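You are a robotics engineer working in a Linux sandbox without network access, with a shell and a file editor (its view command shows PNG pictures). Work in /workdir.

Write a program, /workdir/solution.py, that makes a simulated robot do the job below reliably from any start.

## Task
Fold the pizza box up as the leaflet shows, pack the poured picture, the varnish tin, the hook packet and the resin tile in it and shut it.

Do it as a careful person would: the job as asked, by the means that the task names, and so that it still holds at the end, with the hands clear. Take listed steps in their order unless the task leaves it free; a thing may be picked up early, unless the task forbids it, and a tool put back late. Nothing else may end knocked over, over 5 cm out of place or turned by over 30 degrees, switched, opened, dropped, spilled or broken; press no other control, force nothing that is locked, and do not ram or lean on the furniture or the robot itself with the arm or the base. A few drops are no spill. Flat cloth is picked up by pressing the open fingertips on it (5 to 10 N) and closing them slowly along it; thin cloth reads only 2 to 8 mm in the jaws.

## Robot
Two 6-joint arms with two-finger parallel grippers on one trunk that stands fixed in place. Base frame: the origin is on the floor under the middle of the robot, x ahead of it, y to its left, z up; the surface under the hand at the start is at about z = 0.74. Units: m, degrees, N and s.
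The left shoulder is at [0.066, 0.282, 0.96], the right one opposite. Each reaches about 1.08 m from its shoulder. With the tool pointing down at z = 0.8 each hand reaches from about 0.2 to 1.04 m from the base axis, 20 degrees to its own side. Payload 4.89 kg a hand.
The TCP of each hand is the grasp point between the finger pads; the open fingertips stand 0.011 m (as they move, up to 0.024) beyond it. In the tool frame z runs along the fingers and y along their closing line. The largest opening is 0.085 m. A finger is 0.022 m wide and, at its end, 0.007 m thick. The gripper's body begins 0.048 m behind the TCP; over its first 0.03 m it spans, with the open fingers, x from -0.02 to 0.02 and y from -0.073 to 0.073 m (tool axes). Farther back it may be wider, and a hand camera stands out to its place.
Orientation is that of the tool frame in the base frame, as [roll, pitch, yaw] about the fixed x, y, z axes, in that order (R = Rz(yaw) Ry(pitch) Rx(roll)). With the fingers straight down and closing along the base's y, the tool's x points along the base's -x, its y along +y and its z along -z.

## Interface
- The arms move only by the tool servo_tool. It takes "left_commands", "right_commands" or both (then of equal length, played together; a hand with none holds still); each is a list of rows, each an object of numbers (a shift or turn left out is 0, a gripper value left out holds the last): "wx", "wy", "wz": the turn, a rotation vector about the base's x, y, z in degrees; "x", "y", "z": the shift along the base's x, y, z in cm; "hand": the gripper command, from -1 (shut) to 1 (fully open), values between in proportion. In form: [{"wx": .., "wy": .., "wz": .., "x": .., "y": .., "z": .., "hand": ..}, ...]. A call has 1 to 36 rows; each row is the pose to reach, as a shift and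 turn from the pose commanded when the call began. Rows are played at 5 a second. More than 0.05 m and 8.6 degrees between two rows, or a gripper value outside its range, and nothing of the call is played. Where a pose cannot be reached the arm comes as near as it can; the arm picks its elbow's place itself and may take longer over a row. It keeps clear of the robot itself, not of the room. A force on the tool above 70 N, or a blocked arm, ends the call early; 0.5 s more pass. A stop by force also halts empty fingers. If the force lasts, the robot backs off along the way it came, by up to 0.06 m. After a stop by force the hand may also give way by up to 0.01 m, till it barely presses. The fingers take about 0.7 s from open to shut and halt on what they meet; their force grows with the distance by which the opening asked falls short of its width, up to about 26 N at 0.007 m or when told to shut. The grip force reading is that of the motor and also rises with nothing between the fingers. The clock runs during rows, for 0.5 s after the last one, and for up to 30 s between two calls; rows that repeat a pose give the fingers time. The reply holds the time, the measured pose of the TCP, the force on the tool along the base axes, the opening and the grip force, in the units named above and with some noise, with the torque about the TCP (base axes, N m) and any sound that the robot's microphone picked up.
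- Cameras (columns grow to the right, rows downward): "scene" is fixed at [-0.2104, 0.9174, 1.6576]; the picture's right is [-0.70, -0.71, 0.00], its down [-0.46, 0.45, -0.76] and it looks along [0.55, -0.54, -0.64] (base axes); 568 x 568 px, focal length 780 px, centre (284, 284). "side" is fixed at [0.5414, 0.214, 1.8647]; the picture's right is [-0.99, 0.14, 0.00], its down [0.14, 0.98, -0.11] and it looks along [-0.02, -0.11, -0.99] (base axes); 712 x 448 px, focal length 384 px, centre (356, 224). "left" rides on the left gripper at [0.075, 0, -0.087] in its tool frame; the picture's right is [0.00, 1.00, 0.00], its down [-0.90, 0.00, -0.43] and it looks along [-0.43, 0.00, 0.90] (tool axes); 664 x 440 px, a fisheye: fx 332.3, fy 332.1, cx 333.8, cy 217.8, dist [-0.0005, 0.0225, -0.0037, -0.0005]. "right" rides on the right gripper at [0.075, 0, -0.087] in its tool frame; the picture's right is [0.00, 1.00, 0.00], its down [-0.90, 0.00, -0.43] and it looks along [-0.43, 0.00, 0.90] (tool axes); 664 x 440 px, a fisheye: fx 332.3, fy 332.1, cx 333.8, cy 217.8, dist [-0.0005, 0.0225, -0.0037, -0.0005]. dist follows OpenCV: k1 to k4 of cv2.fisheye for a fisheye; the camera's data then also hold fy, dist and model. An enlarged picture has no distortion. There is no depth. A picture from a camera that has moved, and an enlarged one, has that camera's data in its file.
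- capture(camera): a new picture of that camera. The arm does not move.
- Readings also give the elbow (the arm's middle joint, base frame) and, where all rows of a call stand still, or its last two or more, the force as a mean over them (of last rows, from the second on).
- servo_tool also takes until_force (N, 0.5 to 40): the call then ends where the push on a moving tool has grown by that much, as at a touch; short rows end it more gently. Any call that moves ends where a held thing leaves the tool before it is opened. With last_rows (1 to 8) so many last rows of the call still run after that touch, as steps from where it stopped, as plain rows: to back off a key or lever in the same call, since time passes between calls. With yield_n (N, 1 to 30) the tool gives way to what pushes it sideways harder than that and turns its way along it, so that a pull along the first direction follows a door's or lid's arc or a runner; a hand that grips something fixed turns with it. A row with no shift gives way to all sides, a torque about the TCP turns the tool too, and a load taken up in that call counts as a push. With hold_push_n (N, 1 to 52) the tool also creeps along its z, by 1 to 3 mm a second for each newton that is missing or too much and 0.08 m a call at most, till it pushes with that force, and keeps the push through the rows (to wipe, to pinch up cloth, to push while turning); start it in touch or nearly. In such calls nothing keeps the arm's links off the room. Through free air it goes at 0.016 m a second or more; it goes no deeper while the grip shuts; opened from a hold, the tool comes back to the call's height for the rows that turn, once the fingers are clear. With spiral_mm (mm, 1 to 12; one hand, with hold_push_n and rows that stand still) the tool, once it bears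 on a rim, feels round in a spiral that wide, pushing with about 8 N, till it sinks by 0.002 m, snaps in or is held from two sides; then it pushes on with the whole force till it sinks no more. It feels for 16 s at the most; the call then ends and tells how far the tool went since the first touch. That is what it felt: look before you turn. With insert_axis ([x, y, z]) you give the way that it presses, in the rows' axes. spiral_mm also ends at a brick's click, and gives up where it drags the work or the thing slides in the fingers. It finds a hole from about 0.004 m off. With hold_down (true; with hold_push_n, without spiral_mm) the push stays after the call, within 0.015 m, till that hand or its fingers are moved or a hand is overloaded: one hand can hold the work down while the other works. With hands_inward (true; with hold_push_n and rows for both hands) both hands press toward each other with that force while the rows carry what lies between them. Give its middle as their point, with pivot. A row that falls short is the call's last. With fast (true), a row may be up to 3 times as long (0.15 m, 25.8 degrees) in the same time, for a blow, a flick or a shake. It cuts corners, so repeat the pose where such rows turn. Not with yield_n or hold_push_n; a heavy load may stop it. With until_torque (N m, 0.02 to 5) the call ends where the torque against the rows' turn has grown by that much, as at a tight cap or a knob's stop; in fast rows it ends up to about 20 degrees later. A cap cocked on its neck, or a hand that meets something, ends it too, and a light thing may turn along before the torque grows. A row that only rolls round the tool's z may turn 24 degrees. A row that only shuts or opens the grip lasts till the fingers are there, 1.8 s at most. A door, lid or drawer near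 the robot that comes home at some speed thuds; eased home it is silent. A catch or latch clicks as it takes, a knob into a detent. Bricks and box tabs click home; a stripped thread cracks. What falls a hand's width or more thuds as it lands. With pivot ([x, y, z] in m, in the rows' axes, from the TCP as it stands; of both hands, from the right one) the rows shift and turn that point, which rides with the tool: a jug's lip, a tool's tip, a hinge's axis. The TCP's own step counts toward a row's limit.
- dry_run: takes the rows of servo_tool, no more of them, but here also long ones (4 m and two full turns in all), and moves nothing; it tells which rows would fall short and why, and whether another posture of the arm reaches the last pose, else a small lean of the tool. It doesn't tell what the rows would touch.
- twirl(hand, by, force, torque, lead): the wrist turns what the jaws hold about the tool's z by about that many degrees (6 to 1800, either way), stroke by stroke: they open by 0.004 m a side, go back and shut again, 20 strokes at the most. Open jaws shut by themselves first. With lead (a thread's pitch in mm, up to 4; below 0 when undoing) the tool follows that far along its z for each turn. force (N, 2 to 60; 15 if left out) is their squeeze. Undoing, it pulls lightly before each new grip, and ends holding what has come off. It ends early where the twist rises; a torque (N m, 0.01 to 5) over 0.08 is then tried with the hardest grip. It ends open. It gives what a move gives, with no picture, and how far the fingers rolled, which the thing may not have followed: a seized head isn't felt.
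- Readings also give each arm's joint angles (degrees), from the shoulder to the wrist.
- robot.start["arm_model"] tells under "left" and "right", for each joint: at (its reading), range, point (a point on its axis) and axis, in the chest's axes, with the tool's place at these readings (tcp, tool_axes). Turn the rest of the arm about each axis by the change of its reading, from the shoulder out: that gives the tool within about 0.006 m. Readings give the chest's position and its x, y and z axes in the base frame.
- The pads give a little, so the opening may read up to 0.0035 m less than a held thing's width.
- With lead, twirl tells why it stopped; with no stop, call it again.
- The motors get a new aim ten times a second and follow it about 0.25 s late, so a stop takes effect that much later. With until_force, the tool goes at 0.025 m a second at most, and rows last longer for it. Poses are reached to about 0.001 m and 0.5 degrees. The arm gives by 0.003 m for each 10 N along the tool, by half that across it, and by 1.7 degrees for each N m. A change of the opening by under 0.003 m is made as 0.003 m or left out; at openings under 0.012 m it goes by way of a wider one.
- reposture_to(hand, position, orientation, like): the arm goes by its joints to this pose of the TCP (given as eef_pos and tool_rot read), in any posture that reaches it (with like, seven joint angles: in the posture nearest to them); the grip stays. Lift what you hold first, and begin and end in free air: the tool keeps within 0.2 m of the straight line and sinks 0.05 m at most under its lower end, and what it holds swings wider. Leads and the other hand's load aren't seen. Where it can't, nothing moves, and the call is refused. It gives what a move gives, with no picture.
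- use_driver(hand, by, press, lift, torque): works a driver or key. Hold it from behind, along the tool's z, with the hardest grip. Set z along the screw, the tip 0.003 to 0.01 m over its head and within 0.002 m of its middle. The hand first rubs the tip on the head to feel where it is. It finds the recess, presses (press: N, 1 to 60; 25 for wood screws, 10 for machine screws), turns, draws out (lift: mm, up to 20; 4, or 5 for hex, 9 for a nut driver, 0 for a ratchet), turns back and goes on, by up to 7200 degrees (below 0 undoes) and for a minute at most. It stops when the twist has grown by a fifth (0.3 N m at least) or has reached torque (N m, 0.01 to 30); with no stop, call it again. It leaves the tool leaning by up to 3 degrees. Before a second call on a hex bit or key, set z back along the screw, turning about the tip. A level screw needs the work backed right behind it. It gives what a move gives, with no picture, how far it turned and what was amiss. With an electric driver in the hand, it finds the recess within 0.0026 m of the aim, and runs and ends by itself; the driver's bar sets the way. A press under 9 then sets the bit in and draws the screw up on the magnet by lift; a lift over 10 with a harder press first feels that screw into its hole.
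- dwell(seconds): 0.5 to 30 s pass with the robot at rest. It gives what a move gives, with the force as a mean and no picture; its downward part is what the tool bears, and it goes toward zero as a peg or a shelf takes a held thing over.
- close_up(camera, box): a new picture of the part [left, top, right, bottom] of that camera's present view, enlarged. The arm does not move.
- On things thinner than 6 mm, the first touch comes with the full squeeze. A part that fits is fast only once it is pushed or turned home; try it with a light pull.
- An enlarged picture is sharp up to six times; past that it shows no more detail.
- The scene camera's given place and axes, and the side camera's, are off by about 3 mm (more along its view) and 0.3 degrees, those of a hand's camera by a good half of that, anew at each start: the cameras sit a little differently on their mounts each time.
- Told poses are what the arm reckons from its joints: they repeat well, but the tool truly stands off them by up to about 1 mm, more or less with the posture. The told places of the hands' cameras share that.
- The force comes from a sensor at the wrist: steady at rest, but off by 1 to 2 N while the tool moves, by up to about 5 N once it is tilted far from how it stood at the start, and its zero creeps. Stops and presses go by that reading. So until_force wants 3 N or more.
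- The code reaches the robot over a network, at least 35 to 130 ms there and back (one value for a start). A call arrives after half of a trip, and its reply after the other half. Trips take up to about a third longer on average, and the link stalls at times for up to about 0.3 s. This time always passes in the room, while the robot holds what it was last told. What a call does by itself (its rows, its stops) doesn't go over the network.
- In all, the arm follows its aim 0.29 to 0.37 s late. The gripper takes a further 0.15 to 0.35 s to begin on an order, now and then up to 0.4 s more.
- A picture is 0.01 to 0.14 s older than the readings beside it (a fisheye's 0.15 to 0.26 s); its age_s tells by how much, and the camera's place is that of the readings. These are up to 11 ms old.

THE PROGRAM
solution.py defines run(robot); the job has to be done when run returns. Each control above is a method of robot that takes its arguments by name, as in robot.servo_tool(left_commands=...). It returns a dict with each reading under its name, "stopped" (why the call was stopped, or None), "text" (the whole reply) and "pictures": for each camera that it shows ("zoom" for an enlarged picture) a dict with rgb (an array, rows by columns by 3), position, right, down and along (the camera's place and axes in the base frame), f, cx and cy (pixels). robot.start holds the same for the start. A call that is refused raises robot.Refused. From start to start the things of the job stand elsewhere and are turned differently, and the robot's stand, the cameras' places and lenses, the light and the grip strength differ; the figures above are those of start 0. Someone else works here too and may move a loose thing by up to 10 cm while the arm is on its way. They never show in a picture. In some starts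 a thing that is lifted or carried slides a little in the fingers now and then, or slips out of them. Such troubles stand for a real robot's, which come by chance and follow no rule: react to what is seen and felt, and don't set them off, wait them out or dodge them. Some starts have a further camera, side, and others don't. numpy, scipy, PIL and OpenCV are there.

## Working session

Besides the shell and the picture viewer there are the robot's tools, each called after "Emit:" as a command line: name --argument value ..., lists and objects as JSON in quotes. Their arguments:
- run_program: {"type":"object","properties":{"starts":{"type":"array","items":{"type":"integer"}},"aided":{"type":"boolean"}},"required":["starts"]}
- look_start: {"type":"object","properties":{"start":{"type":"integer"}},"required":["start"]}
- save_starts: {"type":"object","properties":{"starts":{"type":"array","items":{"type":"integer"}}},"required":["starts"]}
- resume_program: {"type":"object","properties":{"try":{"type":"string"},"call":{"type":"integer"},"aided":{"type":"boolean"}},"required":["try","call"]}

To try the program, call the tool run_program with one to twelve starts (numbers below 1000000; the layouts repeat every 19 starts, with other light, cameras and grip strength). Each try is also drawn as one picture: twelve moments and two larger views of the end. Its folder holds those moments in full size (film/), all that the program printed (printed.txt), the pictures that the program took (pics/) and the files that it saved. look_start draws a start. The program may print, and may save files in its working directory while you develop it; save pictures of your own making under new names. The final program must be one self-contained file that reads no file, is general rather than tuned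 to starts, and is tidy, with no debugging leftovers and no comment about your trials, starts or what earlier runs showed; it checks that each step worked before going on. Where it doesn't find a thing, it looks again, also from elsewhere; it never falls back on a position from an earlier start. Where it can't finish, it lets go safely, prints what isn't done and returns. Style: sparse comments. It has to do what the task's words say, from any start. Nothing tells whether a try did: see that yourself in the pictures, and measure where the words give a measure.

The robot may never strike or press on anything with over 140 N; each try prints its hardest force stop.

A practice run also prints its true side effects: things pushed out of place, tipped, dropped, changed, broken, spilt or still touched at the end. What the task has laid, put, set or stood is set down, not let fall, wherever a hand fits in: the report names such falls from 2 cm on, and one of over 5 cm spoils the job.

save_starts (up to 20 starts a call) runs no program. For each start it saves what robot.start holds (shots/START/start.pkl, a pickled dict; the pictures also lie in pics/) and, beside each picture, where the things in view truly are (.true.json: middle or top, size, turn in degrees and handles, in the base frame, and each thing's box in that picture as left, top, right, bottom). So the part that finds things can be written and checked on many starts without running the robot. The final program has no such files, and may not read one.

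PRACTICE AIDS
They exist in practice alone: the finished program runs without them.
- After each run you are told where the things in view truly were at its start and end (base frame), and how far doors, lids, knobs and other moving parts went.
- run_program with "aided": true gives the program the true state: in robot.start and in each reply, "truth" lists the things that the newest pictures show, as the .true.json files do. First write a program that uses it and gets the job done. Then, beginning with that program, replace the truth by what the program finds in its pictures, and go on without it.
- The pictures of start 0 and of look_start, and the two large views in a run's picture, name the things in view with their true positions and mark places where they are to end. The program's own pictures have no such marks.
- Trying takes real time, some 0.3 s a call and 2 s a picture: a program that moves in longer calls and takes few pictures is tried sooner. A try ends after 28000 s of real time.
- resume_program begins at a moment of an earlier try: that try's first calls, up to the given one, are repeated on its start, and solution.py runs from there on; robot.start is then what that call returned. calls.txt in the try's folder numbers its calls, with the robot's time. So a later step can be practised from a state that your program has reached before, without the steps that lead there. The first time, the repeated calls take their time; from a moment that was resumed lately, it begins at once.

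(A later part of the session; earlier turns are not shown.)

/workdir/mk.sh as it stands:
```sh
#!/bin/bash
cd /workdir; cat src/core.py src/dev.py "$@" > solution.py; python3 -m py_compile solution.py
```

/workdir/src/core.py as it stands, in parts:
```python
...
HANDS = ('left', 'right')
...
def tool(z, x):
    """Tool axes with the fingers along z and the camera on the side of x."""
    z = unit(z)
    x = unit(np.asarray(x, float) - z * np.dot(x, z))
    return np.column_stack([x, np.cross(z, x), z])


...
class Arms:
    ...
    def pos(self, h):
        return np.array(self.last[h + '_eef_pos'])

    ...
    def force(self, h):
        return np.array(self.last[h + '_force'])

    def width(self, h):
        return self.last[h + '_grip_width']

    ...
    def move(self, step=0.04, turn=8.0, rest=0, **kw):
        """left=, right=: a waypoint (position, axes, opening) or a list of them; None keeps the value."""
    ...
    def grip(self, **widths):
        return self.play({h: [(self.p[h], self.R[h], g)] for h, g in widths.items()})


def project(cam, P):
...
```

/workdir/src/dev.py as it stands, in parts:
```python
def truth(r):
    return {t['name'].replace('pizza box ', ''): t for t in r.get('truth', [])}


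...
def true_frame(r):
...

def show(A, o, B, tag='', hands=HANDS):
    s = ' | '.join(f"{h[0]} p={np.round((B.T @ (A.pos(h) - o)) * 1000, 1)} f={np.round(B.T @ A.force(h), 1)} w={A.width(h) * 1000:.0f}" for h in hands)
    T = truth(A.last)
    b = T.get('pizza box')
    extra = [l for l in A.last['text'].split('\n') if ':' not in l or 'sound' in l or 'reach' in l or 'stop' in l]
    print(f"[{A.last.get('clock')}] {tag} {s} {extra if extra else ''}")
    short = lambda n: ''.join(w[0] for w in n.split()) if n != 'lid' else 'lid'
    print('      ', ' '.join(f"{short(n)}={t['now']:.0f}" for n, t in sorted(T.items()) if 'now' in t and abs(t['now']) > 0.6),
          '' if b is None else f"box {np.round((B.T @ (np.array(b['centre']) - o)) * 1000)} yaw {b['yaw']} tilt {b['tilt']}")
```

View /workdir/runs/004_start17/film.png

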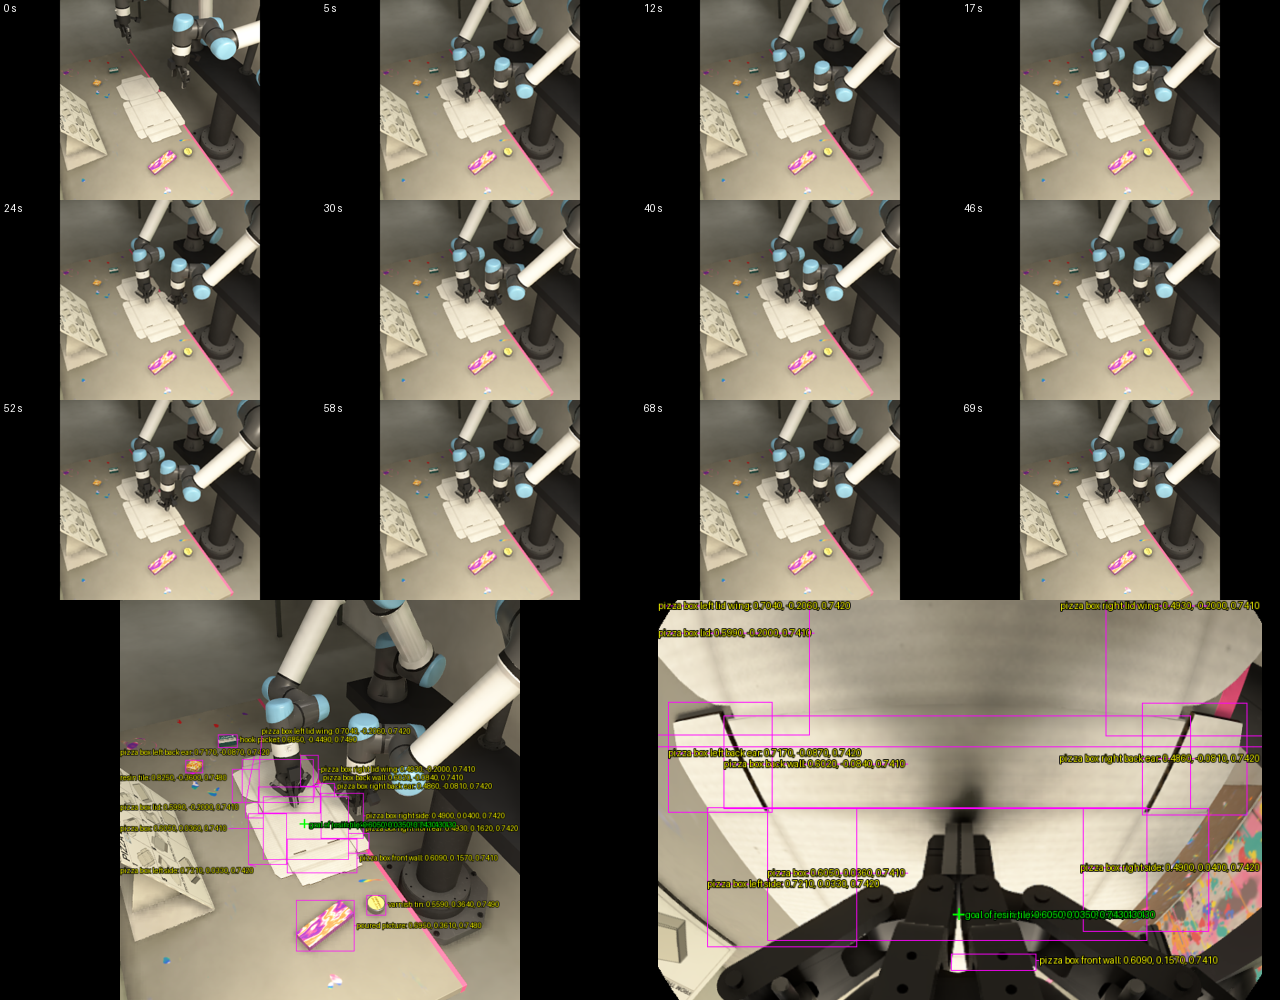

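```bash
cd /workdir; python3 - <<'E'
s=open('src/dev.py').read()
s=s[:s.index('def show')]
s+='''def log(*a):
    with open('log.txt', 'a') as f:
        print(*a, file=f)


def fmt(v, k=1, d=1):
    return '[' + ' '.join(f'{x * k:.{d}f}' for x in v) + ']'


def show(A, o, B, tag='', hands=HANDS):
    s = ' | '.join(f"{h[0]} {fmt(B.T @ (A.pos(h) - o), 1000)} f{fmt(B.T @ A.force(h))} w{A.width(h) * 1000:.0f}" for h in hands)
    T = truth(A.last)
    b = T.get('pizza box')
    extra = [l[:110] for l in A.last['text'].split('\\n') if ':' not in l or any(k in l for k in ('sound', 'reach', 'stop', 'click', 'short', 'heard'))]
    short = lambda n: ''.join(w[0] for w in n.split()) if n != 'lid' else 'lid'
    log(f"{A.last.get('clock')} {tag} {s}", ' '.join(f"{short(n)}={t['now']:.0f}" for n, t in sorted(T.items()) if 'now' in t and abs(t['now']) > 0.6),
        '' if b is None else f"box{fmt(B.T @ (np.array(b['centre']) - o), 1000, 0)} y{b['yaw']:.0f} t{b['tilt']}", extra if extra else '')
'''
open('src/dev.py','w').write(s)
E
cat > src/e2.py <<'E'

def run(robot):
    A = Arms(robot)
    o, B = true_frame(robot.start)
    W = lambda x,y,z: o + B@[x,y,z]
    Rr = tool(B@[0,-0.3,-1], B@[0,1,0]); Rl = tool(B@[0,0,-1], B@[0,-1,0])
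    tip = lambda p,R: p - R[:,2]*0.024
    A.move(right=(tip(W(0,0.08,0.08),Rr),Rr,0), left=(tip(W(0.155,-0.03,0.08),Rl),Rl,0), rest=2)
    A.move(right=(tip(W(0,0.08,0.012),Rr),), left=(tip(W(0.155,-0.03,0.012),Rl),), rest=2)
    A.move(right=(tip(W(0,0.08,-0.01),Rr),), step=0.002, until_force=4); show(A,o,B,'r touch')
    A.move(right=(None,), rest=4, hold_push_n=25, hold_down=True); show(A,o,B,'r press')
    A.move(left=(tip(W(0.155,-0.03,-0.01),Rl),), step=0.002, until_force=3); show(A,o,B,'l touch')
    z=A.pos('left')[2]+0.0005
    robot.capture(camera='side')
    def L(x,dz,tag,**k):
        p=W(x,-0.03,0); p[2]=z+dz
        A.move(left=(p,),step=0.003,rest=2,**k); show(A,o,B,tag)
    L(0.155,0,'up')
    L(0.14,0,'edge',until_force=5)
    x=(B.T@(A.pos('left')-o))[0]
    for dx,dz in [(0.002,0.0),(0.002,0.002),(0.003,0.005),(0.004,0.01),(0.008,0.015),(0.015,0.02),(0.025,0.025),(0.04,0.025),(0.048,0.025),(0.03,0.025),(0.0,0.025),(0.06,0.025),(0.0,0.025),(0.075,0.025),(0.0,0.025)]:
        L(x-dx,dz,f'{dx} {dz}')
    A.last=robot.dwell(seconds=10); show(A,o,B,'dwell')
    robot.capture(camera='left')
E
./mk.sh src/e2.py
```

```text
(no output)
```

Emit:
run_program --starts '[16]' --aided true

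```text
start 16: the program ran to its end; ended at 67 s after 25 calls; force stops 0; side effects: home box is still touched; picture: runs/005_start16/film.png
truly, at the start (base frame, m): pizza box middle [0.676, 0.068, 0.741], turned 178.0 degrees; poured picture middle [0.747, 0.437, 0.748], turned -102.0 degrees; pizza box inside top [0.676, 0.067, 0.743], turned 178.0 degrees; varnish tin middle [0.609, 0.4, 0.749], turned -152.0 degrees; hook packet middle [0.86, -0.256, 0.749], turned 78.0 degrees; resin tile middle [0.539, -0.411, 0.748], turned -135.0 degrees; pizza box lid middle [0.667, -0.168, 0.741], turned to 0.0 degrees (shut 90.0, open 0.0); pizza box lid flap middle [0.663, -0.279, 0.741], turned to 0.0 degrees (shut 90.0, open 0.0); pizza box right lid wing middle [0.562, -0.167, 0.741], turned to 0.0 degrees (shut 90.0, open 0.0); pizza box inner wall middle [0.682, 0.243, 0.741], turned to 0.0 degrees (shut 90.0, open 0.0); pizza box left lid wing middle [0.773, -0.175, 0.741], turned to 0.0 degrees (shut 90.0, open 0.0); pizza box right front ear middle [0.565, 0.195, 0.741], turned to -0.0 degrees (shut 90.0, open 0.0); pizza box wall top middle [0.681, 0.216, 0.741], turned to -0.0 degrees (shut 90.0, open 0.0); pizza box back wall middle [0.672, -0.052, 0.741], turned to -0.0 degrees (shut 90.0, open 0.0); pizza box front wall middle [0.68, 0.189, 0.741], turned to -0.0 degrees (shut 90.0, open 0.0); pizza box right back ear middle [0.556, -0.048, 0.741], turned to 0.0 degrees (shut 90.0, open 0.0)
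truly, at the end (base frame, m): pizza box middle [0.678, 0.072, 0.741], turned 178.0 degrees; poured picture middle [0.747, 0.437, 0.748], turned -102.0 degrees; pizza box inside top [0.678, 0.07, 0.743], turned 178.0 degrees; varnish tin middle [0.609, 0.4, 0.749], turned -152.0 degrees; hook packet middle [0.86, -0.256, 0.749], turned 78.0 degrees; pizza box back wall middle [0.674, -0.049, 0.741], turned to 0.0 degrees (shut 90.0, open 0.0); pizza box right side middle [0.563, 0.076, 0.742], turned to 0.0 degrees (shut 90.0, open 0.0); pizza box right front ear middle [0.567, 0.198, 0.742], turned to 0.0 degrees (shut 90.0, open 0.0); pizza box right back ear middle [0.559, -0.044, 0.742], turned to 0.0 degrees (shut 90.0, open 0.0); pizza box left back ear middle [0.789, -0.052, 0.742], turned to 0.0 degrees (shut 90.0, open 0.0); pizza box left side middle [0.794, 0.068, 0.742], turned to 0.0 degrees (shut 90.0, open 0.0); pizza box lid middle [0.67, -0.164, 0.741], turned to -0.0 degrees (shut 90.0, open 0.0); pizza box front wall middle [0.682, 0.193, 0.742], turned to -0.0 degrees (shut 90.0, open 0.0); pizza box right lid wing middle [0.564, -0.164, 0.741], turned to 0.0 degrees (shut 90.0, open 0.0); pizza box left lid wing middle [0.775, -0.171, 0.741], turned to 0.0 degrees (shut 90.0, open 0.0); pizza box wall top middle [0.683, 0.22, 0.741], turned to 0.0 degrees (shut 90.0, open 0.0)
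truly, parts that move: pizza box lid turns from 90 (shut) to 0 (open) degrees: 0 at the start, 0 to 0 on the way, -0 at the end; pizza box lid flap turns from 90 (shut) to 0 (open) degrees: 0 at the start, 0 to 0 on the way, 0 at the end; pizza box right lid wing turns from 90 (shut) to 0 (open) degrees: 0 at the start, 0 to 0 on the way, 0 at the end; pizza box inner wall turns from 90 (shut) to 0 (open) degrees: 0 at the start, 0 to 0 on the way, 0 at the end; pizza box left lid wing turns from 90 (shut) to 0 (open) degrees: 0 at the start, 0 to 0 on the way, 0 at the end; pizza box right front ear turns from 90 (shut) to 0 (open) degrees: -0 at the start, -0 to -0 on the way, 0 at the end; pizza box wall top turns from 90 (shut) to 0 (open) degrees: -0 at the start, -0 to -0 on the way, 0 at the end; pizza box back wall turns from 90 (shut) to 0 (open) degrees: -0 at the start, -0 to -0 on the way, 0 at the end
```

```bash
cd /workdir; cat > L <<'E'
#!/bin/bash
d=$(ls -d /workdir/runs/* | tail -1); echo $d; cat $d/log.txt
E
chmod +x L; ./L
```

```text
/workdir/runs/005_start16
6.8 r touch l [155.1 -30.0 36.0] f[-0.2 0.2 0.0] w0 | r [-0.1 87.0 28.7] f[0.3 -0.6 0.4] w0  box[0 0 1] y178 t0 ['stopped in row 6 (right hand): the force on the tool changed by as much as was asked; the commanded pose now l']
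8.5 r press l [155.7 -29.9 36.4] f[-0.2 0.4 0.4] w0 | r [-0.7 85.6 28.3] f[6.0 7.3 23.9] w0  box[-1 -1 1] y178 t0 
10.7 l touch l [156.2 -30.1 24.4] f[0.2 0.0 0.1] w0 | r [-0.9 85.4 28.3] f[5.1 6.3 23.2] w0  box[-1 -2 1] y178 t0 ['stopped in row 8 (left hand): the force on the tool changed by as much as was asked; the commanded pose now li']
12.1 up l [154.1 -30.2 24.8] f[0.1 0.3 0.0] w0 | r [-1.0 85.2 28.3] f[4.8 5.7 23.4] w0  box[-1 -2 1] y178 t0 
13.8 edge l [142.0 -29.6 27.1] f[-1.6 0.3 2.2] w0 | r [-1.2 85.1 28.3] f[4.1 5.4 23.3] w0  box[-1 -2 1] y178 t0 ['stopped in row 6 (left hand): the force on the tool changed by as much as was asked; the commanded pose now li']
15.1 0.002 0.0 l [142.0 -29.8 26.2] f[4.5 1.1 7.3] w0 | r [-1.0 85.0 28.3] f[3.4 4.5 23.0] w0  box[-1 -2 1] y178 t0 
16.4 0.002 0.002 l [141.6 -29.7 26.6] f[1.1 -0.7 3.5] w0 | r [-1.1 84.9 28.3] f[2.2 5.0 24.9] w0  box[-1 -2 1] y178 t0 
17.9 0.003 0.005 l [140.6 -29.6 27.6] f[0.7 0.3 -0.5] w0 | r [-1.1 84.8 28.3] f[2.4 4.8 25.0] w0  box[-1 -2 1] y178 t0 
19.4 0.004 0.01 l [139.6 -30.2 33.2] f[0.1 0.2 -0.3] w0 | r [-1.2 84.7 28.3] f[2.4 4.4 25.0] w0  box[-2 -2 1] y178 t0 
21.1 0.008 0.015 l [136.0 -29.9 37.9] f[-0.0 0.2 -0.6] w0 | r [-1.2 84.6 28.3] f[2.1 4.0 24.6] w0  box[-2 -3 1] y178 t0 
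22.8 0.015 0.02 l [128.5 -30.4 43.1] f[0.2 0.5 0.0] w0 | r [-1.3 84.5 28.3] f[1.9 3.5 24.9] w0  box[-2 -3 1] y178 t0 
24.7 0.025 0.025 l [118.3 -30.3 48.3] f[0.2 0.2 -0.1] w0 | r [-1.3 84.3 28.2] f[1.9 3.4 24.8] w0  box[-2 -3 1] y178 t0 
26.8 0.04 0.025 l [103.3 -30.2 48.5] f[0.6 0.4 -0.1] w0 | r [-1.4 84.2 28.2] f[1.6 3.1 24.7] w0  box[-2 -3 1] y178 t0 
28.5 0.048 0.025 l [95.5 -30.0 48.0] f[0.5 0.4 -0.1] w0 | r [-1.3 84.1 28.2] f[1.6 2.8 25.0] w0  box[-2 -3 1] y178 t0 
30.8 0.03 0.025 l [113.7 -30.0 48.2] f[-0.3 0.6 0.0] w0 | r [-1.3 84.0 28.2] f[1.3 2.4 24.8] w0  box[-2 -3 1] y178 t0 
33.9 0.0 0.025 l [143.2 -29.9 48.4] f[0.1 0.4 -0.2] w0 | r [-1.4 83.9 28.2] f[1.3 2.7 25.1] w0  box[-2 -3 1] y178 t0 
39.0 0.06 0.025 l [83.3 -29.7 48.4] f[0.4 0.1 -0.1] w0 | r [-1.4 83.8 28.2] f[1.2 1.9 25.1] w0  box[-2 -3 1] y178 t0 
44.0 0.0 0.025 l [143.2 -30.0 48.1] f[-0.1 0.2 -0.2] w0 | r [-1.6 83.9 28.5] f[1.0 2.3 24.9] w0  box[-2 -3 1] y178 t0 
50.1 0.075 0.025 l [68.8 -30.5 48.1] f[0.4 0.4 0.0] w0 | r [-1.7 83.7 28.5] f[1.3 1.8 24.7] w0  box[-2 -4 1] y178 t0 
56.2 0.0 0.025 l [143.4 -29.9 48.1] f[-0.1 0.1 -0.3] w0 | r [-1.7 83.6 28.5] f[1.0 1.5 24.6] w0  box[-2 -4 1] y178 t0 
66.8 dwell l [143.4 -30.0 48.0] f[0.0 0.0 -0.4] w0 | r [-1.8 83.4 28.5] f[0.8 1.4 25.0] w0  box[-2 -4 1] y178 t0 
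```

```bash
cd /workdir; cat >> src/dev.py <<'E'


def zoom_at(robot, camera, P, half=55):
    cam = robot.capture(camera=camera)['pictures'][camera]
    u = project(cam, P)
    h, w = cam['rgb'].shape[:2]
    a, b = half, half * h / w
    x, y = np.clip(u[0], a, w - a), np.clip(u[1], b, h - b)
    return robot.close_up(camera=camera, box=[int(x - a), int(y - b), int(x + a), int(y + b)])
E
cat > src/e3.py <<'E'

def run(robot):
    A = Arms(robot)
    Rr = tool([0,1,-0.45],[0,0,1]); Rr = tool([0,0.9,0.43],[0,0,-1]) 
    Rr = tool([0,0.9,-0.43],[0,0,-1])
    Rr = tool([0,0.9,0.0],[0,0,1])
    Rl = tool([0,0,-1],[0,1,0])
    P=np.array([0.6,0.12,0.90])
    A.move(right=([0.6,-0.08,0.93],Rr,0.085), left=(P,Rl,0), rest=2)
    log(A.last['text'])
    zoom_at(robot,'right',P+[0,0,0.03],130)
    zoom_at(robot,'right',P+[0,0,-0.01],55)
    A.grip(left=0.085); zoom_at(robot,'right',P+[0,0,0.03],130)
    A.grip(left=0.03); zoom_at(robot,'right',P+[0,0,-0.01],55)
    A.move(left=(None,tool([0,0,-1],[-1,0,0]),0),rest=2)
    zoom_at(robot,'right',P+[0,0,0.03],130)
    zoom_at(robot,'right',P+[0,0,-0.01],55)
    o, B = true_frame(robot.start)
    A.move(right=([0.6,-0.3,1.0],tool([0,0,-1],[-1,0,0])),left=([0.55,0.3,0.79],))
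    for w in (0,0.01,0.02,0.04,0.06,0.075,0.085):
        A.grip(left=w)
        A.move(left=([0.55,0.3,0.745],),step=0.002,until_force=3)
        show(A,o,B,f'touch {w}',['left'])
        A.move(left=([0.55,0.3,0.772],))
E
./mk.sh src/e3.py
```

```text
(no output)
```

Emit:
run_program --starts '[16]'

```text
start 16: the program crashed; ended at 12 s after 16 calls; force stops 0; side effects: none; picture: runs/006_start16/film.png
truly, at the start (base frame, m): pizza box middle [0.676, 0.068, 0.741], turned 178.0 degrees; poured picture middle [0.747, 0.437, 0.748], turned -102.0 degrees; pizza box inside top [0.676, 0.067, 0.743], turned 178.0 degrees; varnish tin middle [0.609, 0.4, 0.749], turned -152.0 degrees; hook packet middle [0.86, -0.256, 0.749], turned 78.0 degrees; resin tile middle [0.539, -0.411, 0.748], turned -135.0 degrees; pizza box lid middle [0.667, -0.168, 0.741], turned to 0.0 degrees (shut 90.0, open 0.0); pizza box lid flap middle [0.663, -0.279, 0.741], turned to 0.0 degrees (shut 90.0, open 0.0); pizza box right lid wing middle [0.562, -0.167, 0.741], turned to 0.0 degrees (shut 90.0, open 0.0); pizza box inner wall middle [0.682, 0.243, 0.741], turned to 0.0 degrees (shut 90.0, open 0.0); pizza box left lid wing middle [0.773, -0.175, 0.741], turned to 0.0 degrees (shut 90.0, open 0.0); pizza box right front ear middle [0.565, 0.195, 0.741], turned to -0.0 degrees (shut 90.0, open 0.0); pizza box wall top middle [0.681, 0.216, 0.741], turned to -0.0 degrees (shut 90.0, open 0.0); pizza box back wall middle [0.672, -0.052, 0.741], turned to -0.0 degrees (shut 90.0, open 0.0); pizza box front wall middle [0.68, 0.189, 0.741], turned to -0.0 degrees (shut 90.0, open 0.0); pizza box right back ear middle [0.556, -0.048, 0.741], turned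 to 0.0 degrees (shut 90.0, open 0.0)
truly, at the end (base frame, m): pizza box middle [0.676, 0.068, 0.741], turned 178.0 degrees; poured picture middle [0.747, 0.437, 0.748], turned -102.0 degrees; pizza box inside top [0.676, 0.067, 0.743], turned 178.0 degrees; varnish tin middle [0.609, 0.4, 0.749], turned -152.0 degrees; hook packet middle [0.86, -0.256, 0.749], turned 78.0 degrees; resin tile middle [0.539, -0.411, 0.748], turned -135.0 degrees; pizza box right side middle [0.56, 0.073, 0.741], turned to 0.0 degrees (shut 90.0, open 0.0); pizza box right front ear middle [0.565, 0.195, 0.741], turned to -0.0 degrees (shut 90.0, open 0.0); pizza box front wall middle [0.68, 0.189, 0.741], turned to -0.0 degrees (shut 90.0, open 0.0); pizza box right back ear middle [0.556, -0.048, 0.741], turned to 0.0 degrees (shut 90.0, open 0.0); pizza box wall top middle [0.681, 0.216, 0.741], turned to -0.0 degrees (shut 90.0, open 0.0); pizza box back wall middle [0.672, -0.052, 0.741], turned to -0.0 degrees (shut 90.0, open 0.0); pizza box right lid wing middle [0.562, -0.167, 0.741], turned to 0.0 degrees (shut 90.0, open 0.0); pizza box inner wall middle [0.682, 0.243, 0.741], turned to 0.0 degrees (shut 90.0, open 0.0); pizza box lid middle [0.667, -0.168, 0.741], turned to 0.0 degrees (shut 90.0, open 0.0); pizza box left side middle [0.792, 0.064, 0.741], turned to 0.0 degrees (shut 90.0, open 0.0)
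truly, parts that move: pizza box lid turns from 90 (shut) to 0 (open) degrees: 0 at the start, 0 to 0 on the way, 0 at the end; pizza box lid flap turns from 90 (shut) to 0 (open) degrees: 0 at the start, 0 to 0 on the way, 0 at the end; pizza box right lid wing turns from 90 (shut) to 0 (open) degrees: 0 at the start, 0 to 0 on the way, 0 at the end; pizza box inner wall turns from 90 (shut) to 0 (open) degrees: 0 at the start, 0 to 0 on the way, 0 at the end; pizza box left lid wing turns from 90 (shut) to 0 (open) degrees: 0 at the start, 0 to 0 on the way, 0 at the end; pizza box right front ear turns from 90 (shut) to 0 (open) degrees: -0 at the start, -0 to -0 on the way, -0 at the end; pizza box wall top turns from 90 (shut) to 0 (open) degrees: -0 at the start, -0 to -0 on the way, -0 at the end; pizza box back wall turns from 90 (shut) to 0 (open) degrees: -0 at the start, -0 to -0 on the way, -0 at the end
Traceback (most recent call last):
  File "solution.py", line 199, in run
    o, B = true_frame(robot.start)
           ~~~~~~~~~~^^^^^^^^^^^^^
  File "solution.py", line 144, in true_frame
    c = np.array(T['pizza box']['centre'])
                 ~^^^^^^^^^^^^^
KeyError: 'pizza box'
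```

```bash
cd /workdir; ./L | grep touch; cat > mont.py <<'E'
import sys,glob
from PIL import Image
# usage: mont.py cols width files...
cols,w=int(sys.argv[1]),int(sys.argv[2]); fs=sys.argv[3:]
ims=[Image.open(f).convert('RGB') for f in fs]
h=max(int(i.size[1]*w/i.size[0]) for i in ims)
rows=(len(ims)+cols-1)//cols
M=Image.new('RGB',(w*cols,h*rows))
for i,im in enumerate(ims): M.paste(im.resize((w,int(im.size[1]*w/im.size[0])),Image.LANCZOS),((i%cols)*w,(i//cols)*h))
M.save('/workdir/v/m.jpg',quality=88)
E
d=$(ls -d runs/* | tail -1); python3 mont.py 2 664 $d/pics/*zoom.png; python3 -c "
from PIL import Image; import numpy as np
a=np.array(Image.open('v/m.jpg'))/255.; Image.fromarray((a**0.55*255).astype('uint8')).save('v/m.jpg')"
```

```text
(no output)
```

View /workdir/v/m.jpg

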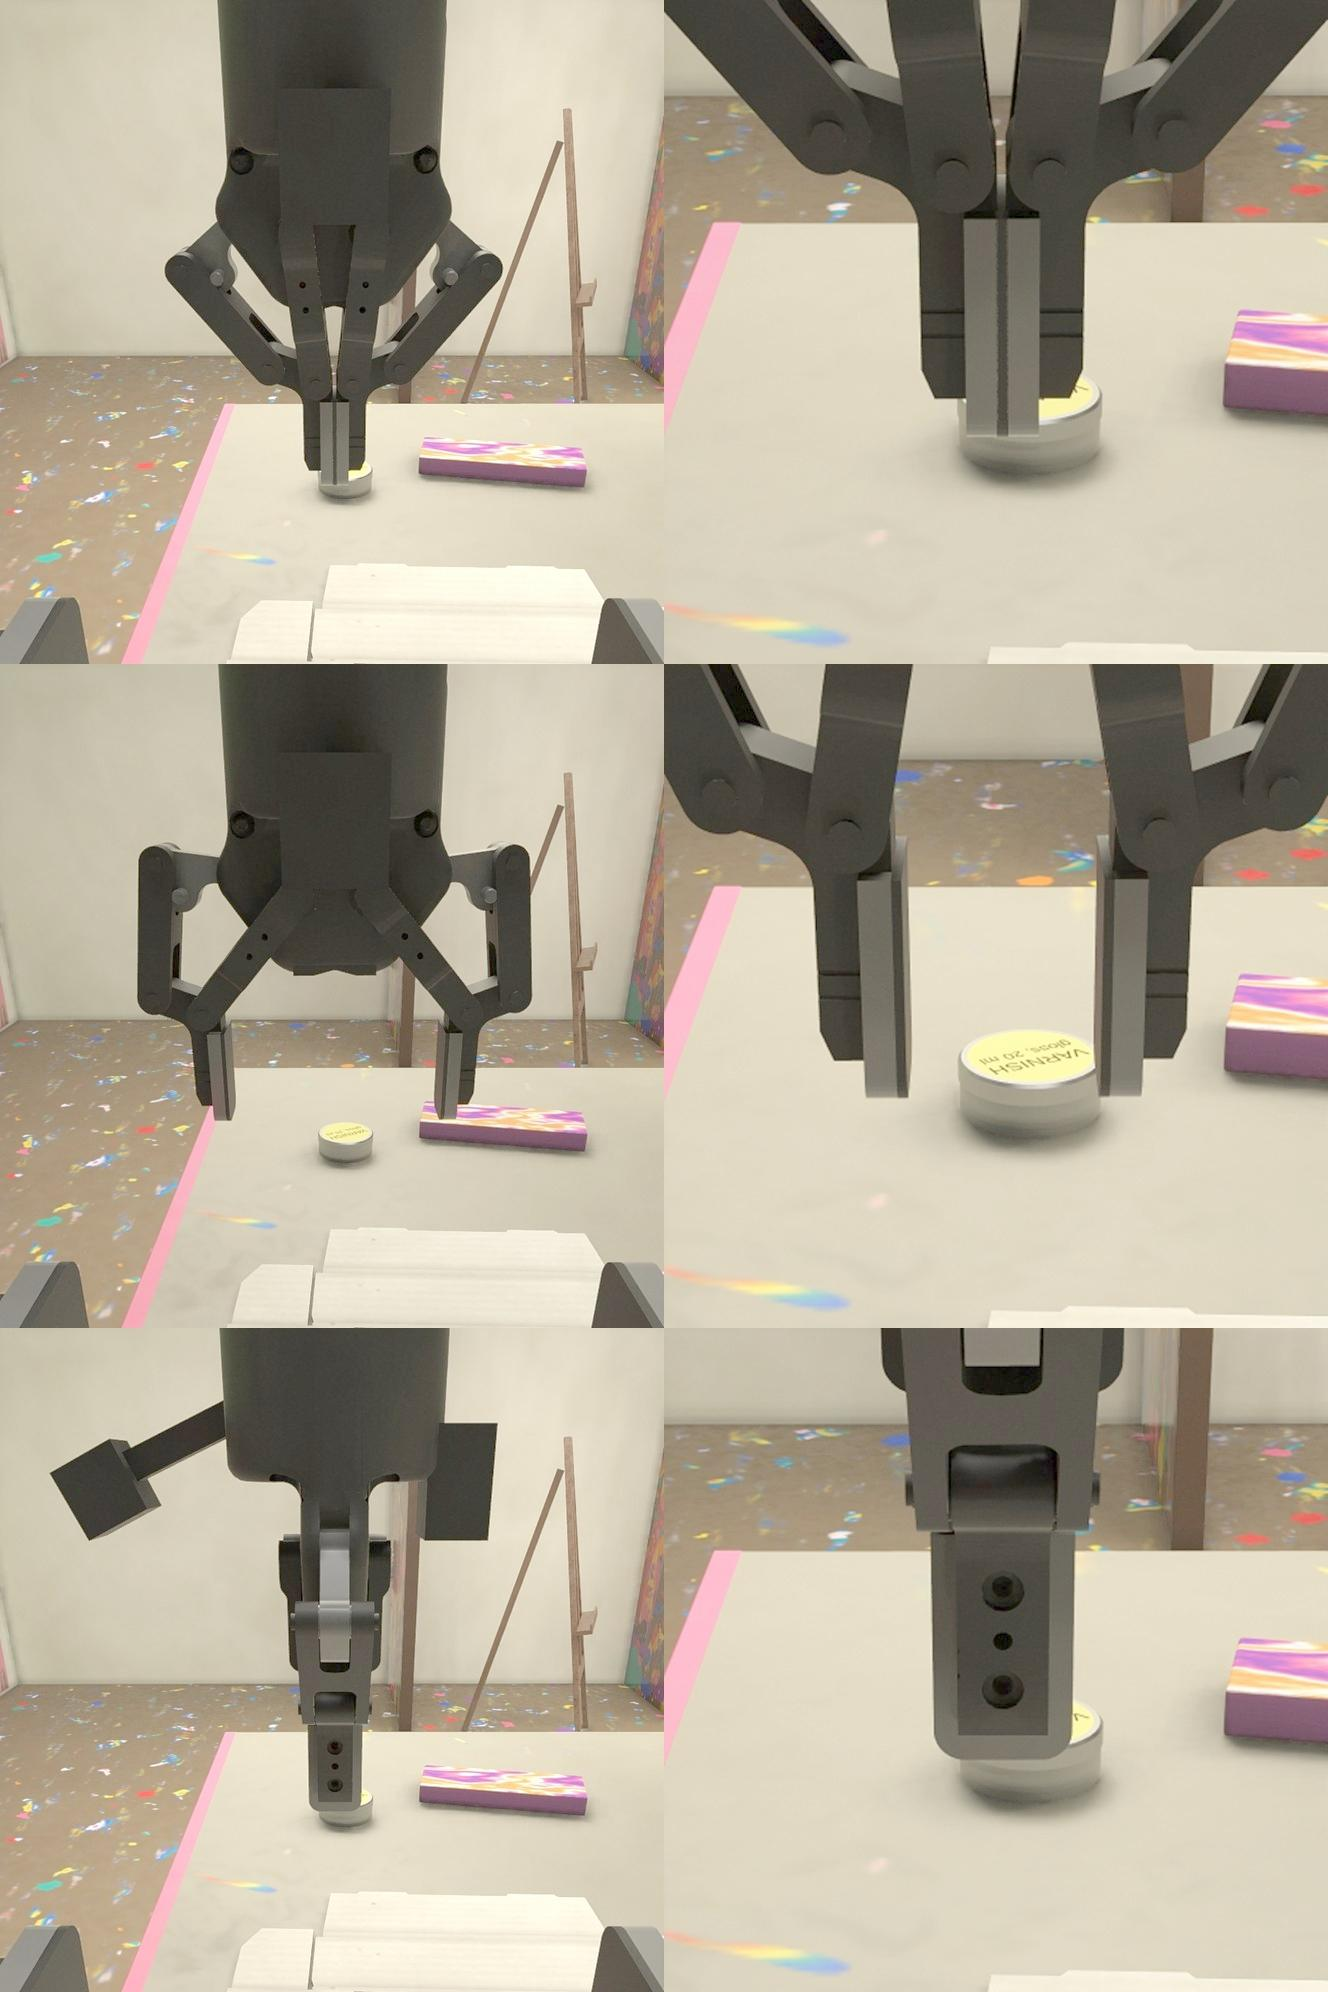

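```bash
cd /workdir
cat > src/e2.py <<'E'

def run(robot):
    A = Arms(robot)
    o, B = true_frame(robot.start)
    W = lambda x,y,z: o + B@[x,y,z]
    Rr = tool(B@[0,0,-1], B@[0,1,0]); Rl = tool(B@[0,0,-1], B@[1,0,0])
    tip = lambda p,R: p - R[:,2]*0.0243
    A.move(right=(tip(W(0,0.11,0.08),Rr),Rr,0.085), left=(tip(W(0.16,-0.03,0.08),Rl),Rl,0), rest=2)
    A.move(right=(tip(W(0,0.11,0.0),Rr),), left=(tip(W(0.16,-0.03,0.012),Rl),), rest=2)
    A.move(right=(tip(W(0,0.11,-0.02),Rr),), step=0.002, until_force=4); show(A,o,B,'r touch')
    A.move(right=(None,), rest=4, hold_push_n=30, hold_down=True); show(A,o,B,'r press')
    A.move(left=(tip(W(0.16,-0.03,-0.01),Rl),), step=0.001, until_force=3); show(A,o,B,'l touch')
    z=A.pos('left')[2]
    robot.capture(camera='side')
    def L(x,dz,tag,step=0.003,**k):
        p=W(x,-0.03,0); p[2]=z+dz
        A.move(left=(p,),step=step,rest=2,**k); show(A,o,B,f'{tag} c[{x*1000:.1f} {dz*1000:.1f}]',['left'])
    x=0.152
    while x>0.144:
        L(x,0,'in')
        if (B.T@A.force('left'))[0]>4.5: break
        x-=0.0005
    for dx,dz in [(0,0.001),(0,0.002),(0,0.003),(0.0002,0.004),(0.0005,0.006),(0.0012,0.009),(0.003,0.013),(0.008,0.015),(0.015,0.02),(0.025,0.025),(0.04,0.025),(0.048,0.025),(0.0,0.025),(0.06,0.025),(0.0,0.025),(0.07,0.025),(0.0,0.025)]:
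        L(x-dx,dz,'')
    A.last=robot.dwell(seconds=10); show(A,o,B,'dwell')
    robot.capture(camera='left')
E
./mk.sh src/e2.py
```

```text
(no output)
```

Emit:
run_program --starts '[16]' --aided true

```text
start 16: the program ran to its end; ended at 80 s after 33 calls; force stops 0; side effects: home box is still touched; home box back is still touched; picture: runs/007_start16/film.png
truly, at the start (base frame, m): pizza box middle [0.676, 0.068, 0.741], turned 178.0 degrees; poured picture middle [0.747, 0.437, 0.748], turned -102.0 degrees; pizza box inside top [0.676, 0.067, 0.743], turned 178.0 degrees; varnish tin middle [0.609, 0.4, 0.749], turned -152.0 degrees; hook packet middle [0.86, -0.256, 0.749], turned 78.0 degrees; resin tile middle [0.539, -0.411, 0.748], turned -135.0 degrees; pizza box lid middle [0.667, -0.168, 0.741], turned to 0.0 degrees (shut 90.0, open 0.0); pizza box lid flap middle [0.663, -0.279, 0.741], turned to 0.0 degrees (shut 90.0, open 0.0); pizza box right lid wing middle [0.562, -0.167, 0.741], turned to 0.0 degrees (shut 90.0, open 0.0); pizza box inner wall middle [0.682, 0.243, 0.741], turned to 0.0 degrees (shut 90.0, open 0.0); pizza box left lid wing middle [0.773, -0.175, 0.741], turned to 0.0 degrees (shut 90.0, open 0.0); pizza box right front ear middle [0.565, 0.195, 0.741], turned to -0.0 degrees (shut 90.0, open 0.0); pizza box wall top middle [0.681, 0.216, 0.741], turned to -0.0 degrees (shut 90.0, open 0.0); pizza box back wall middle [0.672, -0.052, 0.741], turned to -0.0 degrees (shut 90.0, open 0.0); pizza box front wall middle [0.68, 0.189, 0.741], turned to -0.0 degrees (shut 90.0, open 0.0); pizza box right back ear middle [0.556, -0.048, 0.741], turned to 0.0 degrees (shut 90.0, open 0.0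)
truly, at the end (base frame, m): pizza box middle [0.691, 0.066, 0.741], turned 175.0 degrees; poured picture middle [0.747, 0.437, 0.748], turned -102.0 degrees; pizza box inside top [0.691, 0.065, 0.743], turned 175.0 degrees; varnish tin middle [0.609, 0.4, 0.749], turned -152.0 degrees; hook packet middle [0.86, -0.256, 0.749], turned 78.0 degrees; pizza box back wall middle [0.68, -0.054, 0.741], turned to -0.0 degrees (shut 90.0, open 0.0); pizza box right side middle [0.576, 0.076, 0.743], turned to 4.3 degrees (shut 90.0, open 0.0); pizza box right back ear middle [0.565, -0.043, 0.744], turned to 1.2 degrees (shut 90.0, open 0.0); pizza box right front ear middle [0.586, 0.198, 0.743], turned to -0.0 degrees (shut 90.0, open 0.0); pizza box left back ear middle [0.795, -0.063, 0.742], turned to 1.2 degrees (shut 90.0, open 0.0); pizza box lid middle [0.67, -0.169, 0.742], turned to 0.0 degrees (shut 90.0, open 0.0); pizza box left side middle [0.806, 0.056, 0.742], turned to 0.0 degrees (shut 90.0, open 0.0); pizza box right lid wing middle [0.565, -0.163, 0.742], turned to 0.0 degrees (shut 90.0, open 0.0); pizza box left lid wing middle [0.775, -0.181, 0.742], turned to 0.0 degrees (shut 90.0, open 0.0); pizza box front wall middle [0.701, 0.187, 0.742], turned to 0.0 degrees (shut 90.0, open 0.0); pizza box wall top middle [0.703, 0.214, 0.742], turned to -0.0 degrees (shut 90.0, open 0.0)
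truly, parts that move: pizza box lid turns from 90 (shut) to 0 (open) degrees: 0 at the start, 0 to 0 on the way, 0 at the end; pizza box lid flap turns from 90 (shut) to 0 (open) degrees: 0 at the start, 0 to 0 on the way, 0 at the end; pizza box right lid wing turns from 90 (shut) to 0 (open) degrees: 0 at the start, 0 to 0 on the way, 0 at the end; pizza box inner wall turns from 90 (shut) to 0 (open) degrees: 0 at the start, 0 to 0 on the way, 0 at the end; pizza box left lid wing turns from 90 (shut) to 0 (open) degrees: 0 at the start, 0 to 0 on the way, 0 at the end; pizza box right front ear turns from 90 (shut) to 0 (open) degrees: -0 at the start, -0 to -0 on the way, -0 at the end; pizza box wall top turns from 90 (shut) to 0 (open) degrees: -0 at the start, -0 to -0 on the way, -0 at the end; pizza box back wall turns from 90 (shut) to 0 (open) degrees: -0 at the start, -0 to 5.8 on the way, -0 at the end
```

```bash
cd /workdir; ./L
```

```text
/workdir/runs/007_start16
7.3 r touch l [159.9 -29.9 35.9] f[-0.2 0.2 0.2] w0 | r [-0.4 110.0 13.7] f[0.5 -0.2 1.9] w85  box[0 0 2] y178 t0 ['stopped in row 8 (right hand): the force on the tool changed by as much as was asked; the commanded pose now l']
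9.0 r press l [160.4 -29.8 36.3] f[-0.1 0.4 0.1] w0 | r [-0.5 109.9 12.9] f[8.1 4.6 31.1] w86  box[0 0 1] y178 t0 
12.6 l touch l [160.4 -29.4 24.3] f[0.1 0.2 -0.1] w0 | r [-0.8 109.7 12.9] f[7.4 4.2 30.7] w86  box[0 -1 1] y178 t0 ['stopped in row 15 (left hand): the force on the tool changed by as much as was asked; the commanded pose now l']
15.3 in c[152.0 0.0] l [152.0 -30.5 24.2] f[1.5 -0.6 1.7] w0  box[0 -1 1] y178 t0 
16.6 in c[151.5 0.0] l [151.8 -30.3 24.2] f[1.3 -0.7 1.6] w0  box[-1 -1 1] y178 t0 
17.9 in c[151.0 0.0] l [150.4 -30.7 24.2] f[1.5 0.8 1.6] w0  box[-1 -1 1] y178 t0 
19.2 in c[150.5 0.0] l [150.4 -30.7 24.2] f[1.3 0.8 1.6] w0  box[-1 -1 1] y178 t0 
20.5 in c[150.0 0.0] l [150.0 -30.5 24.2] f[1.3 -0.6 1.9] w0  box[-1 -1 1] y178 t0 
21.8 in c[149.5 0.0] l [149.8 -30.4 24.2] f[1.3 -0.2 1.7] w0  box[-1 -1 1] y178 t0 
23.1 in c[149.0 0.0] l [149.6 -30.7 24.2] f[2.2 1.7 1.7] w0  box[-1 -1 1] y178 t0 
24.4 in c[148.5 0.0] l [149.4 -30.7 24.3] f[5.6 -1.3 2.5] w0  box[-1 -1 1] y178 t0 
25.7  c[148.5 1.0] l [149.2 -30.7 24.2] f[4.7 -1.5 0.1] w0  box[-1 -1 2] y178 t0 
27.0  c[148.5 2.0] l [148.9 -30.7 25.0] f[4.4 -1.2 -0.9] w0  box[-1 -1 2] y178 t0 
28.3  c[148.5 3.0] l [149.0 -30.8 25.9] f[2.2 -0.7 -1.0] w0  box[-1 -1 3] y178 t1 
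29.6  c[148.3 4.0] l [148.6 -30.7 27.4] f[2.2 -0.5 -0.7] w0 bw=1 lbe=1 rbe=1 rs=1 box[-1 -1 3] y178 t1 
30.9  c[148.0 6.0] l [148.5 -30.7 29.0] f[4.5 -1.4 -1.1] w0 bw=2 lbe=2 rbe=2 rs=1 box[-2 -1 4] y178 t2 
32.4  c[147.3 9.0] l [148.2 -30.9 31.7] f[4.5 1.3 -1.7] w0 bw=3 lbe=2 rbe=2 rs=2 box[-2 -1 6] y178 t3 
33.9  c[145.5 13.0] l [147.7 -30.6 36.0] f[8.2 0.4 -1.8] w0 bw=4 lbe=4 rbe=4 rs=4 box[-2 -1 8] y178 t4 
35.4  c[140.5 15.0] l [144.4 -31.8 37.2] f[12.7 -3.9 -0.9] w0 bw=4 lbe=4 rbe=4 rs=4 box[-5 -0 9] y177 t4 
37.0  c[133.5 20.0] l [137.5 -32.8 42.2] f[14.4 -7.5 -0.9] w0 bw=6 lbe=5 rbe=5 rs=6 box[-11 1 11] y176 t6 
39.0  c[123.5 25.0] l [129.5 -34.0 46.5] f[19.9 -10.2 0.0] w0 bw=6 lbe=6 rbe=5 rs=11 box[-17 2 11] y174 t6 
41.0  c[108.5 25.0] l [107.9 -30.9 48.4] f[0.2 0.5 -0.1] w0 lbe=1 rbe=1 rs=4 box[-18 2 1] y174 t0 
42.7  c[100.5 25.0] l [99.6 -30.3 48.5] f[0.3 0.3 -0.1] w0 lbe=1 rbe=1 rs=4 box[-18 2 1] y174 t0 
47.0  c[148.5 25.0] l [147.7 -30.4 48.5] f[-0.2 0.5 -0.4] w0 lbe=1 rbe=1 rs=4 box[-17 2 1] y174 t0 
52.1  c[88.5 25.0] l [88.0 -31.0 49.0] f[0.3 0.2 0.4] w0 lbe=1 rbe=1 rs=4 box[-16 1 1] y175 t0 
57.2  c[148.5 25.0] l [147.8 -30.8 48.6] f[0.1 0.4 -0.2] w0 lbe=1 rbe=1 rs=4 box[-16 1 1] y175 t0 
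63.1  c[78.5 25.0] l [78.2 -30.7 48.4] f[0.3 0.1 0.0] w0 lbe=1 rbe=1 rs=4 box[-15 1 1] y175 t0 
69.0  c[148.5 25.0] l [148.0 -31.1 48.5] f[-0.2 0.4 -0.3] w0 lbe=1 rbe=1 rs=4 box[-15 1 1] y175 t0 
79.6 dwell l [148.0 -31.1 48.4] f[-0.3 0.5 -0.4] w0 | r [-4.9 109.8 12.0] f[-3.7 2.5 30.9] w87 lbe=1 rbe=1 rs=4 box[-15 1 1] y175 t0 
```

```bash
cd /workdir; cat > src/e2.py <<'E'

def run(robot):
    A = Arms(robot)
    o, B = true_frame(robot.start)
    W = lambda x,y,z: o + B@[x,y,z]
    Rr = tool(B@[0,0,-1], B@[0,1,0]); Rl = tool(B@[0,0,-1], B@[1,0,0])
    tip = lambda p,R: p - R[:,2]*0.0243
    A.move(right=(tip(W(0,0.075,0.08),Rr),Rr,0.085), left=(tip(W(0.16,-0.04,0.08),Rl),Rl,0), rest=2)
    A.move(right=(tip(W(0,0.075,0.0),Rr),), left=(tip(W(0.16,-0.04,0.008),Rl),), rest=2)
    A.move(right=(tip(W(0,0.075,-0.02),Rr),), step=0.002, until_force=4); show(A,o,B,'r touch')
    A.move(right=(None,), rest=4, hold_push_n=30, hold_down=True); show(A,o,B,'r press')
    A.move(left=(tip(W(0.16,-0.04,-0.01),Rl),), step=0.001, until_force=3); show(A,o,B,'l touch')
    z=A.pos('left')[2]
    robot.capture(camera='side')
    def L(x,dz,tag,step=0.003,R=None,**k):
        p=W(x,-0.04,0); p[2]=z+dz
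        A.move(left=(p,),step=step,rest=2,**k); show(A,o,B,f'{tag} c[{x*1000:.1f} {dz*1000:.1f}]',['left'])
    x=0.151
    while x>0.144:
        L(x,0,'in')
        if (B.T@A.force('left'))[0]>4.5: break
        x-=0.0005
    r=0.0475
    for th in (3,6,10,15,20,25,30,40,50):
        L(x-r*(1-np.cos(np.radians(th))),r*np.sin(np.radians(th)),f'th{th}')
    L(0.15,0.04,'off'); L(0.16,0.03,'off')
    for xx in (0.115,0.104,0.125,0.092,0.125,0.08,0.125):
        L(xx,0.025,'')
    A.last=robot.dwell(seconds=10); show(A,o,B,'dwell')
    A.last=robot.dwell(seconds=30); show(A,o,B,'dwell')
    robot.capture(camera='left')
E
./mk.sh src/e2.py
```

```text
(no output)
```

Emit:
run_program --starts '[16]' --aided true

```text
start 16: the program ran to its end; ended at 101 s after 31 calls; force stops 0; side effects: home box is still touched; picture: runs/008_start16/film.png
truly, at the start (base frame, m): pizza box middle [0.676, 0.068, 0.741], turned 178.0 degrees; poured picture middle [0.747, 0.437, 0.748], turned -102.0 degrees; pizza box inside top [0.676, 0.067, 0.743], turned 178.0 degrees; varnish tin middle [0.609, 0.4, 0.749], turned -152.0 degrees; hook packet middle [0.86, -0.256, 0.749], turned 78.0 degrees; resin tile middle [0.539, -0.411, 0.748], turned -135.0 degrees; pizza box lid middle [0.667, -0.168, 0.741], turned to 0.0 degrees (shut 90.0, open 0.0); pizza box lid flap middle [0.663, -0.279, 0.741], turned to 0.0 degrees (shut 90.0, open 0.0); pizza box right lid wing middle [0.562, -0.167, 0.741], turned to 0.0 degrees (shut 90.0, open 0.0); pizza box inner wall middle [0.682, 0.243, 0.741], turned to 0.0 degrees (shut 90.0, open 0.0); pizza box left lid wing middle [0.773, -0.175, 0.741], turned to 0.0 degrees (shut 90.0, open 0.0); pizza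 box right front ear middle [0.565, 0.195, 0.741], turned to -0.0 degrees (shut 90.0, open 0.0); pizza box wall top middle [0.681, 0.216, 0.741], turned to -0.0 degrees (shut 90.0, open 0.0); pizza box back wall middle [0.672, -0.052, 0.741], turned to -0.0 degrees (shut 90.0, open 0.0); pizza box front wall middle [0.68, 0.189, 0.741], turned to -0.0 degrees (shut 90.0, open 0.0); pizza box right back ear middle [0.556, -0.048, 0.741], turned to 0.0 degrees (shut 90.0, open 0.0)
truly, at the end (base frame, m): pizza box middle [0.678, 0.07, 0.741], turned 178.0 degrees; poured picture middle [0.747, 0.437, 0.748], turned -102.0 degrees; pizza box inside top [0.678, 0.068, 0.743], turned 178.0 degrees; varnish tin middle [0.609, 0.4, 0.749], turned -152.0 degrees; hook packet middle [0.86, -0.256, 0.749], turned 78.0 degrees; resin tile middle [0.539, -0.411, 0.748], turned -135.0 degrees; pizza box back wall middle [0.674, -0.051, 0.741], turned to 0.0 degrees (shut 90.0, open 0.0); pizza box right side middle [0.563, 0.073, 0.742], turned to 1.1 degrees (shut 90.0, open 0.0); pizza box right front ear middle [0.567, 0.196, 0.742], turned to -0.0 degrees (shut 90.0, open 0.0); pizza box right back ear middle [0.559, -0.047, 0.742], turned to 0.0 degrees (shut 90.0, open 0.0); pizza box left back ear middle [0.79, -0.054, 0.742], turned to 0.0 degrees (shut 90.0, open 0.0); pizza box left side middle [0.794, 0.066, 0.742], turned to 0.0 degrees (shut 90.0, open 0.0); pizza box front wall middle [0.682, 0.19, 0.742], turned to -0.0 degrees (shut 90.0, open 0.0); pizza box lid middle [0.671, -0.167, 0.741], turned to -0.0 degrees (shut 90.0, open 0.0); pizza box wall top middle [0.683, 0.218, 0.741], turned to 0.0 degrees (shut 90.0, open 0.0); pizza box inner wall middle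 [0.684, 0.245, 0.742], turned to 0.0 degrees (shut 90.0, open 0.0)
truly, parts that move: pizza box lid turns from 90 (shut) to 0 (open) degrees: 0 at the start, 0 to 0 on the way, -0 at the end; pizza box lid flap turns from 90 (shut) to 0 (open) degrees: 0 at the start, 0 to 0 on the way, 0 at the end; pizza box right lid wing turns from 90 (shut) to 0 (open) degrees: 0 at the start, 0 to 0 on the way, 0 at the end; pizza box inner wall turns from 90 (shut) to 0 (open) degrees: 0 at the start, 0 to 0 on the way, 0 at the end; pizza box left lid wing turns from 90 (shut) to 0 (open) degrees: 0 at the start, 0 to 0 on the way, -0 at the end; pizza box right front ear turns from 90 (shut) to 0 (open) degrees: -0 at the start, -0 to -0 on the way, -0 at the end; pizza box wall top turns from 90 (shut) to 0 (open) degrees: -0 at the start, -0 to -0 on the way, 0 at the end; pizza box back wall turns from 90 (shut) to 0 (open) degrees: -0 at the start, -0 to -0 on the way, 0 at the end
```

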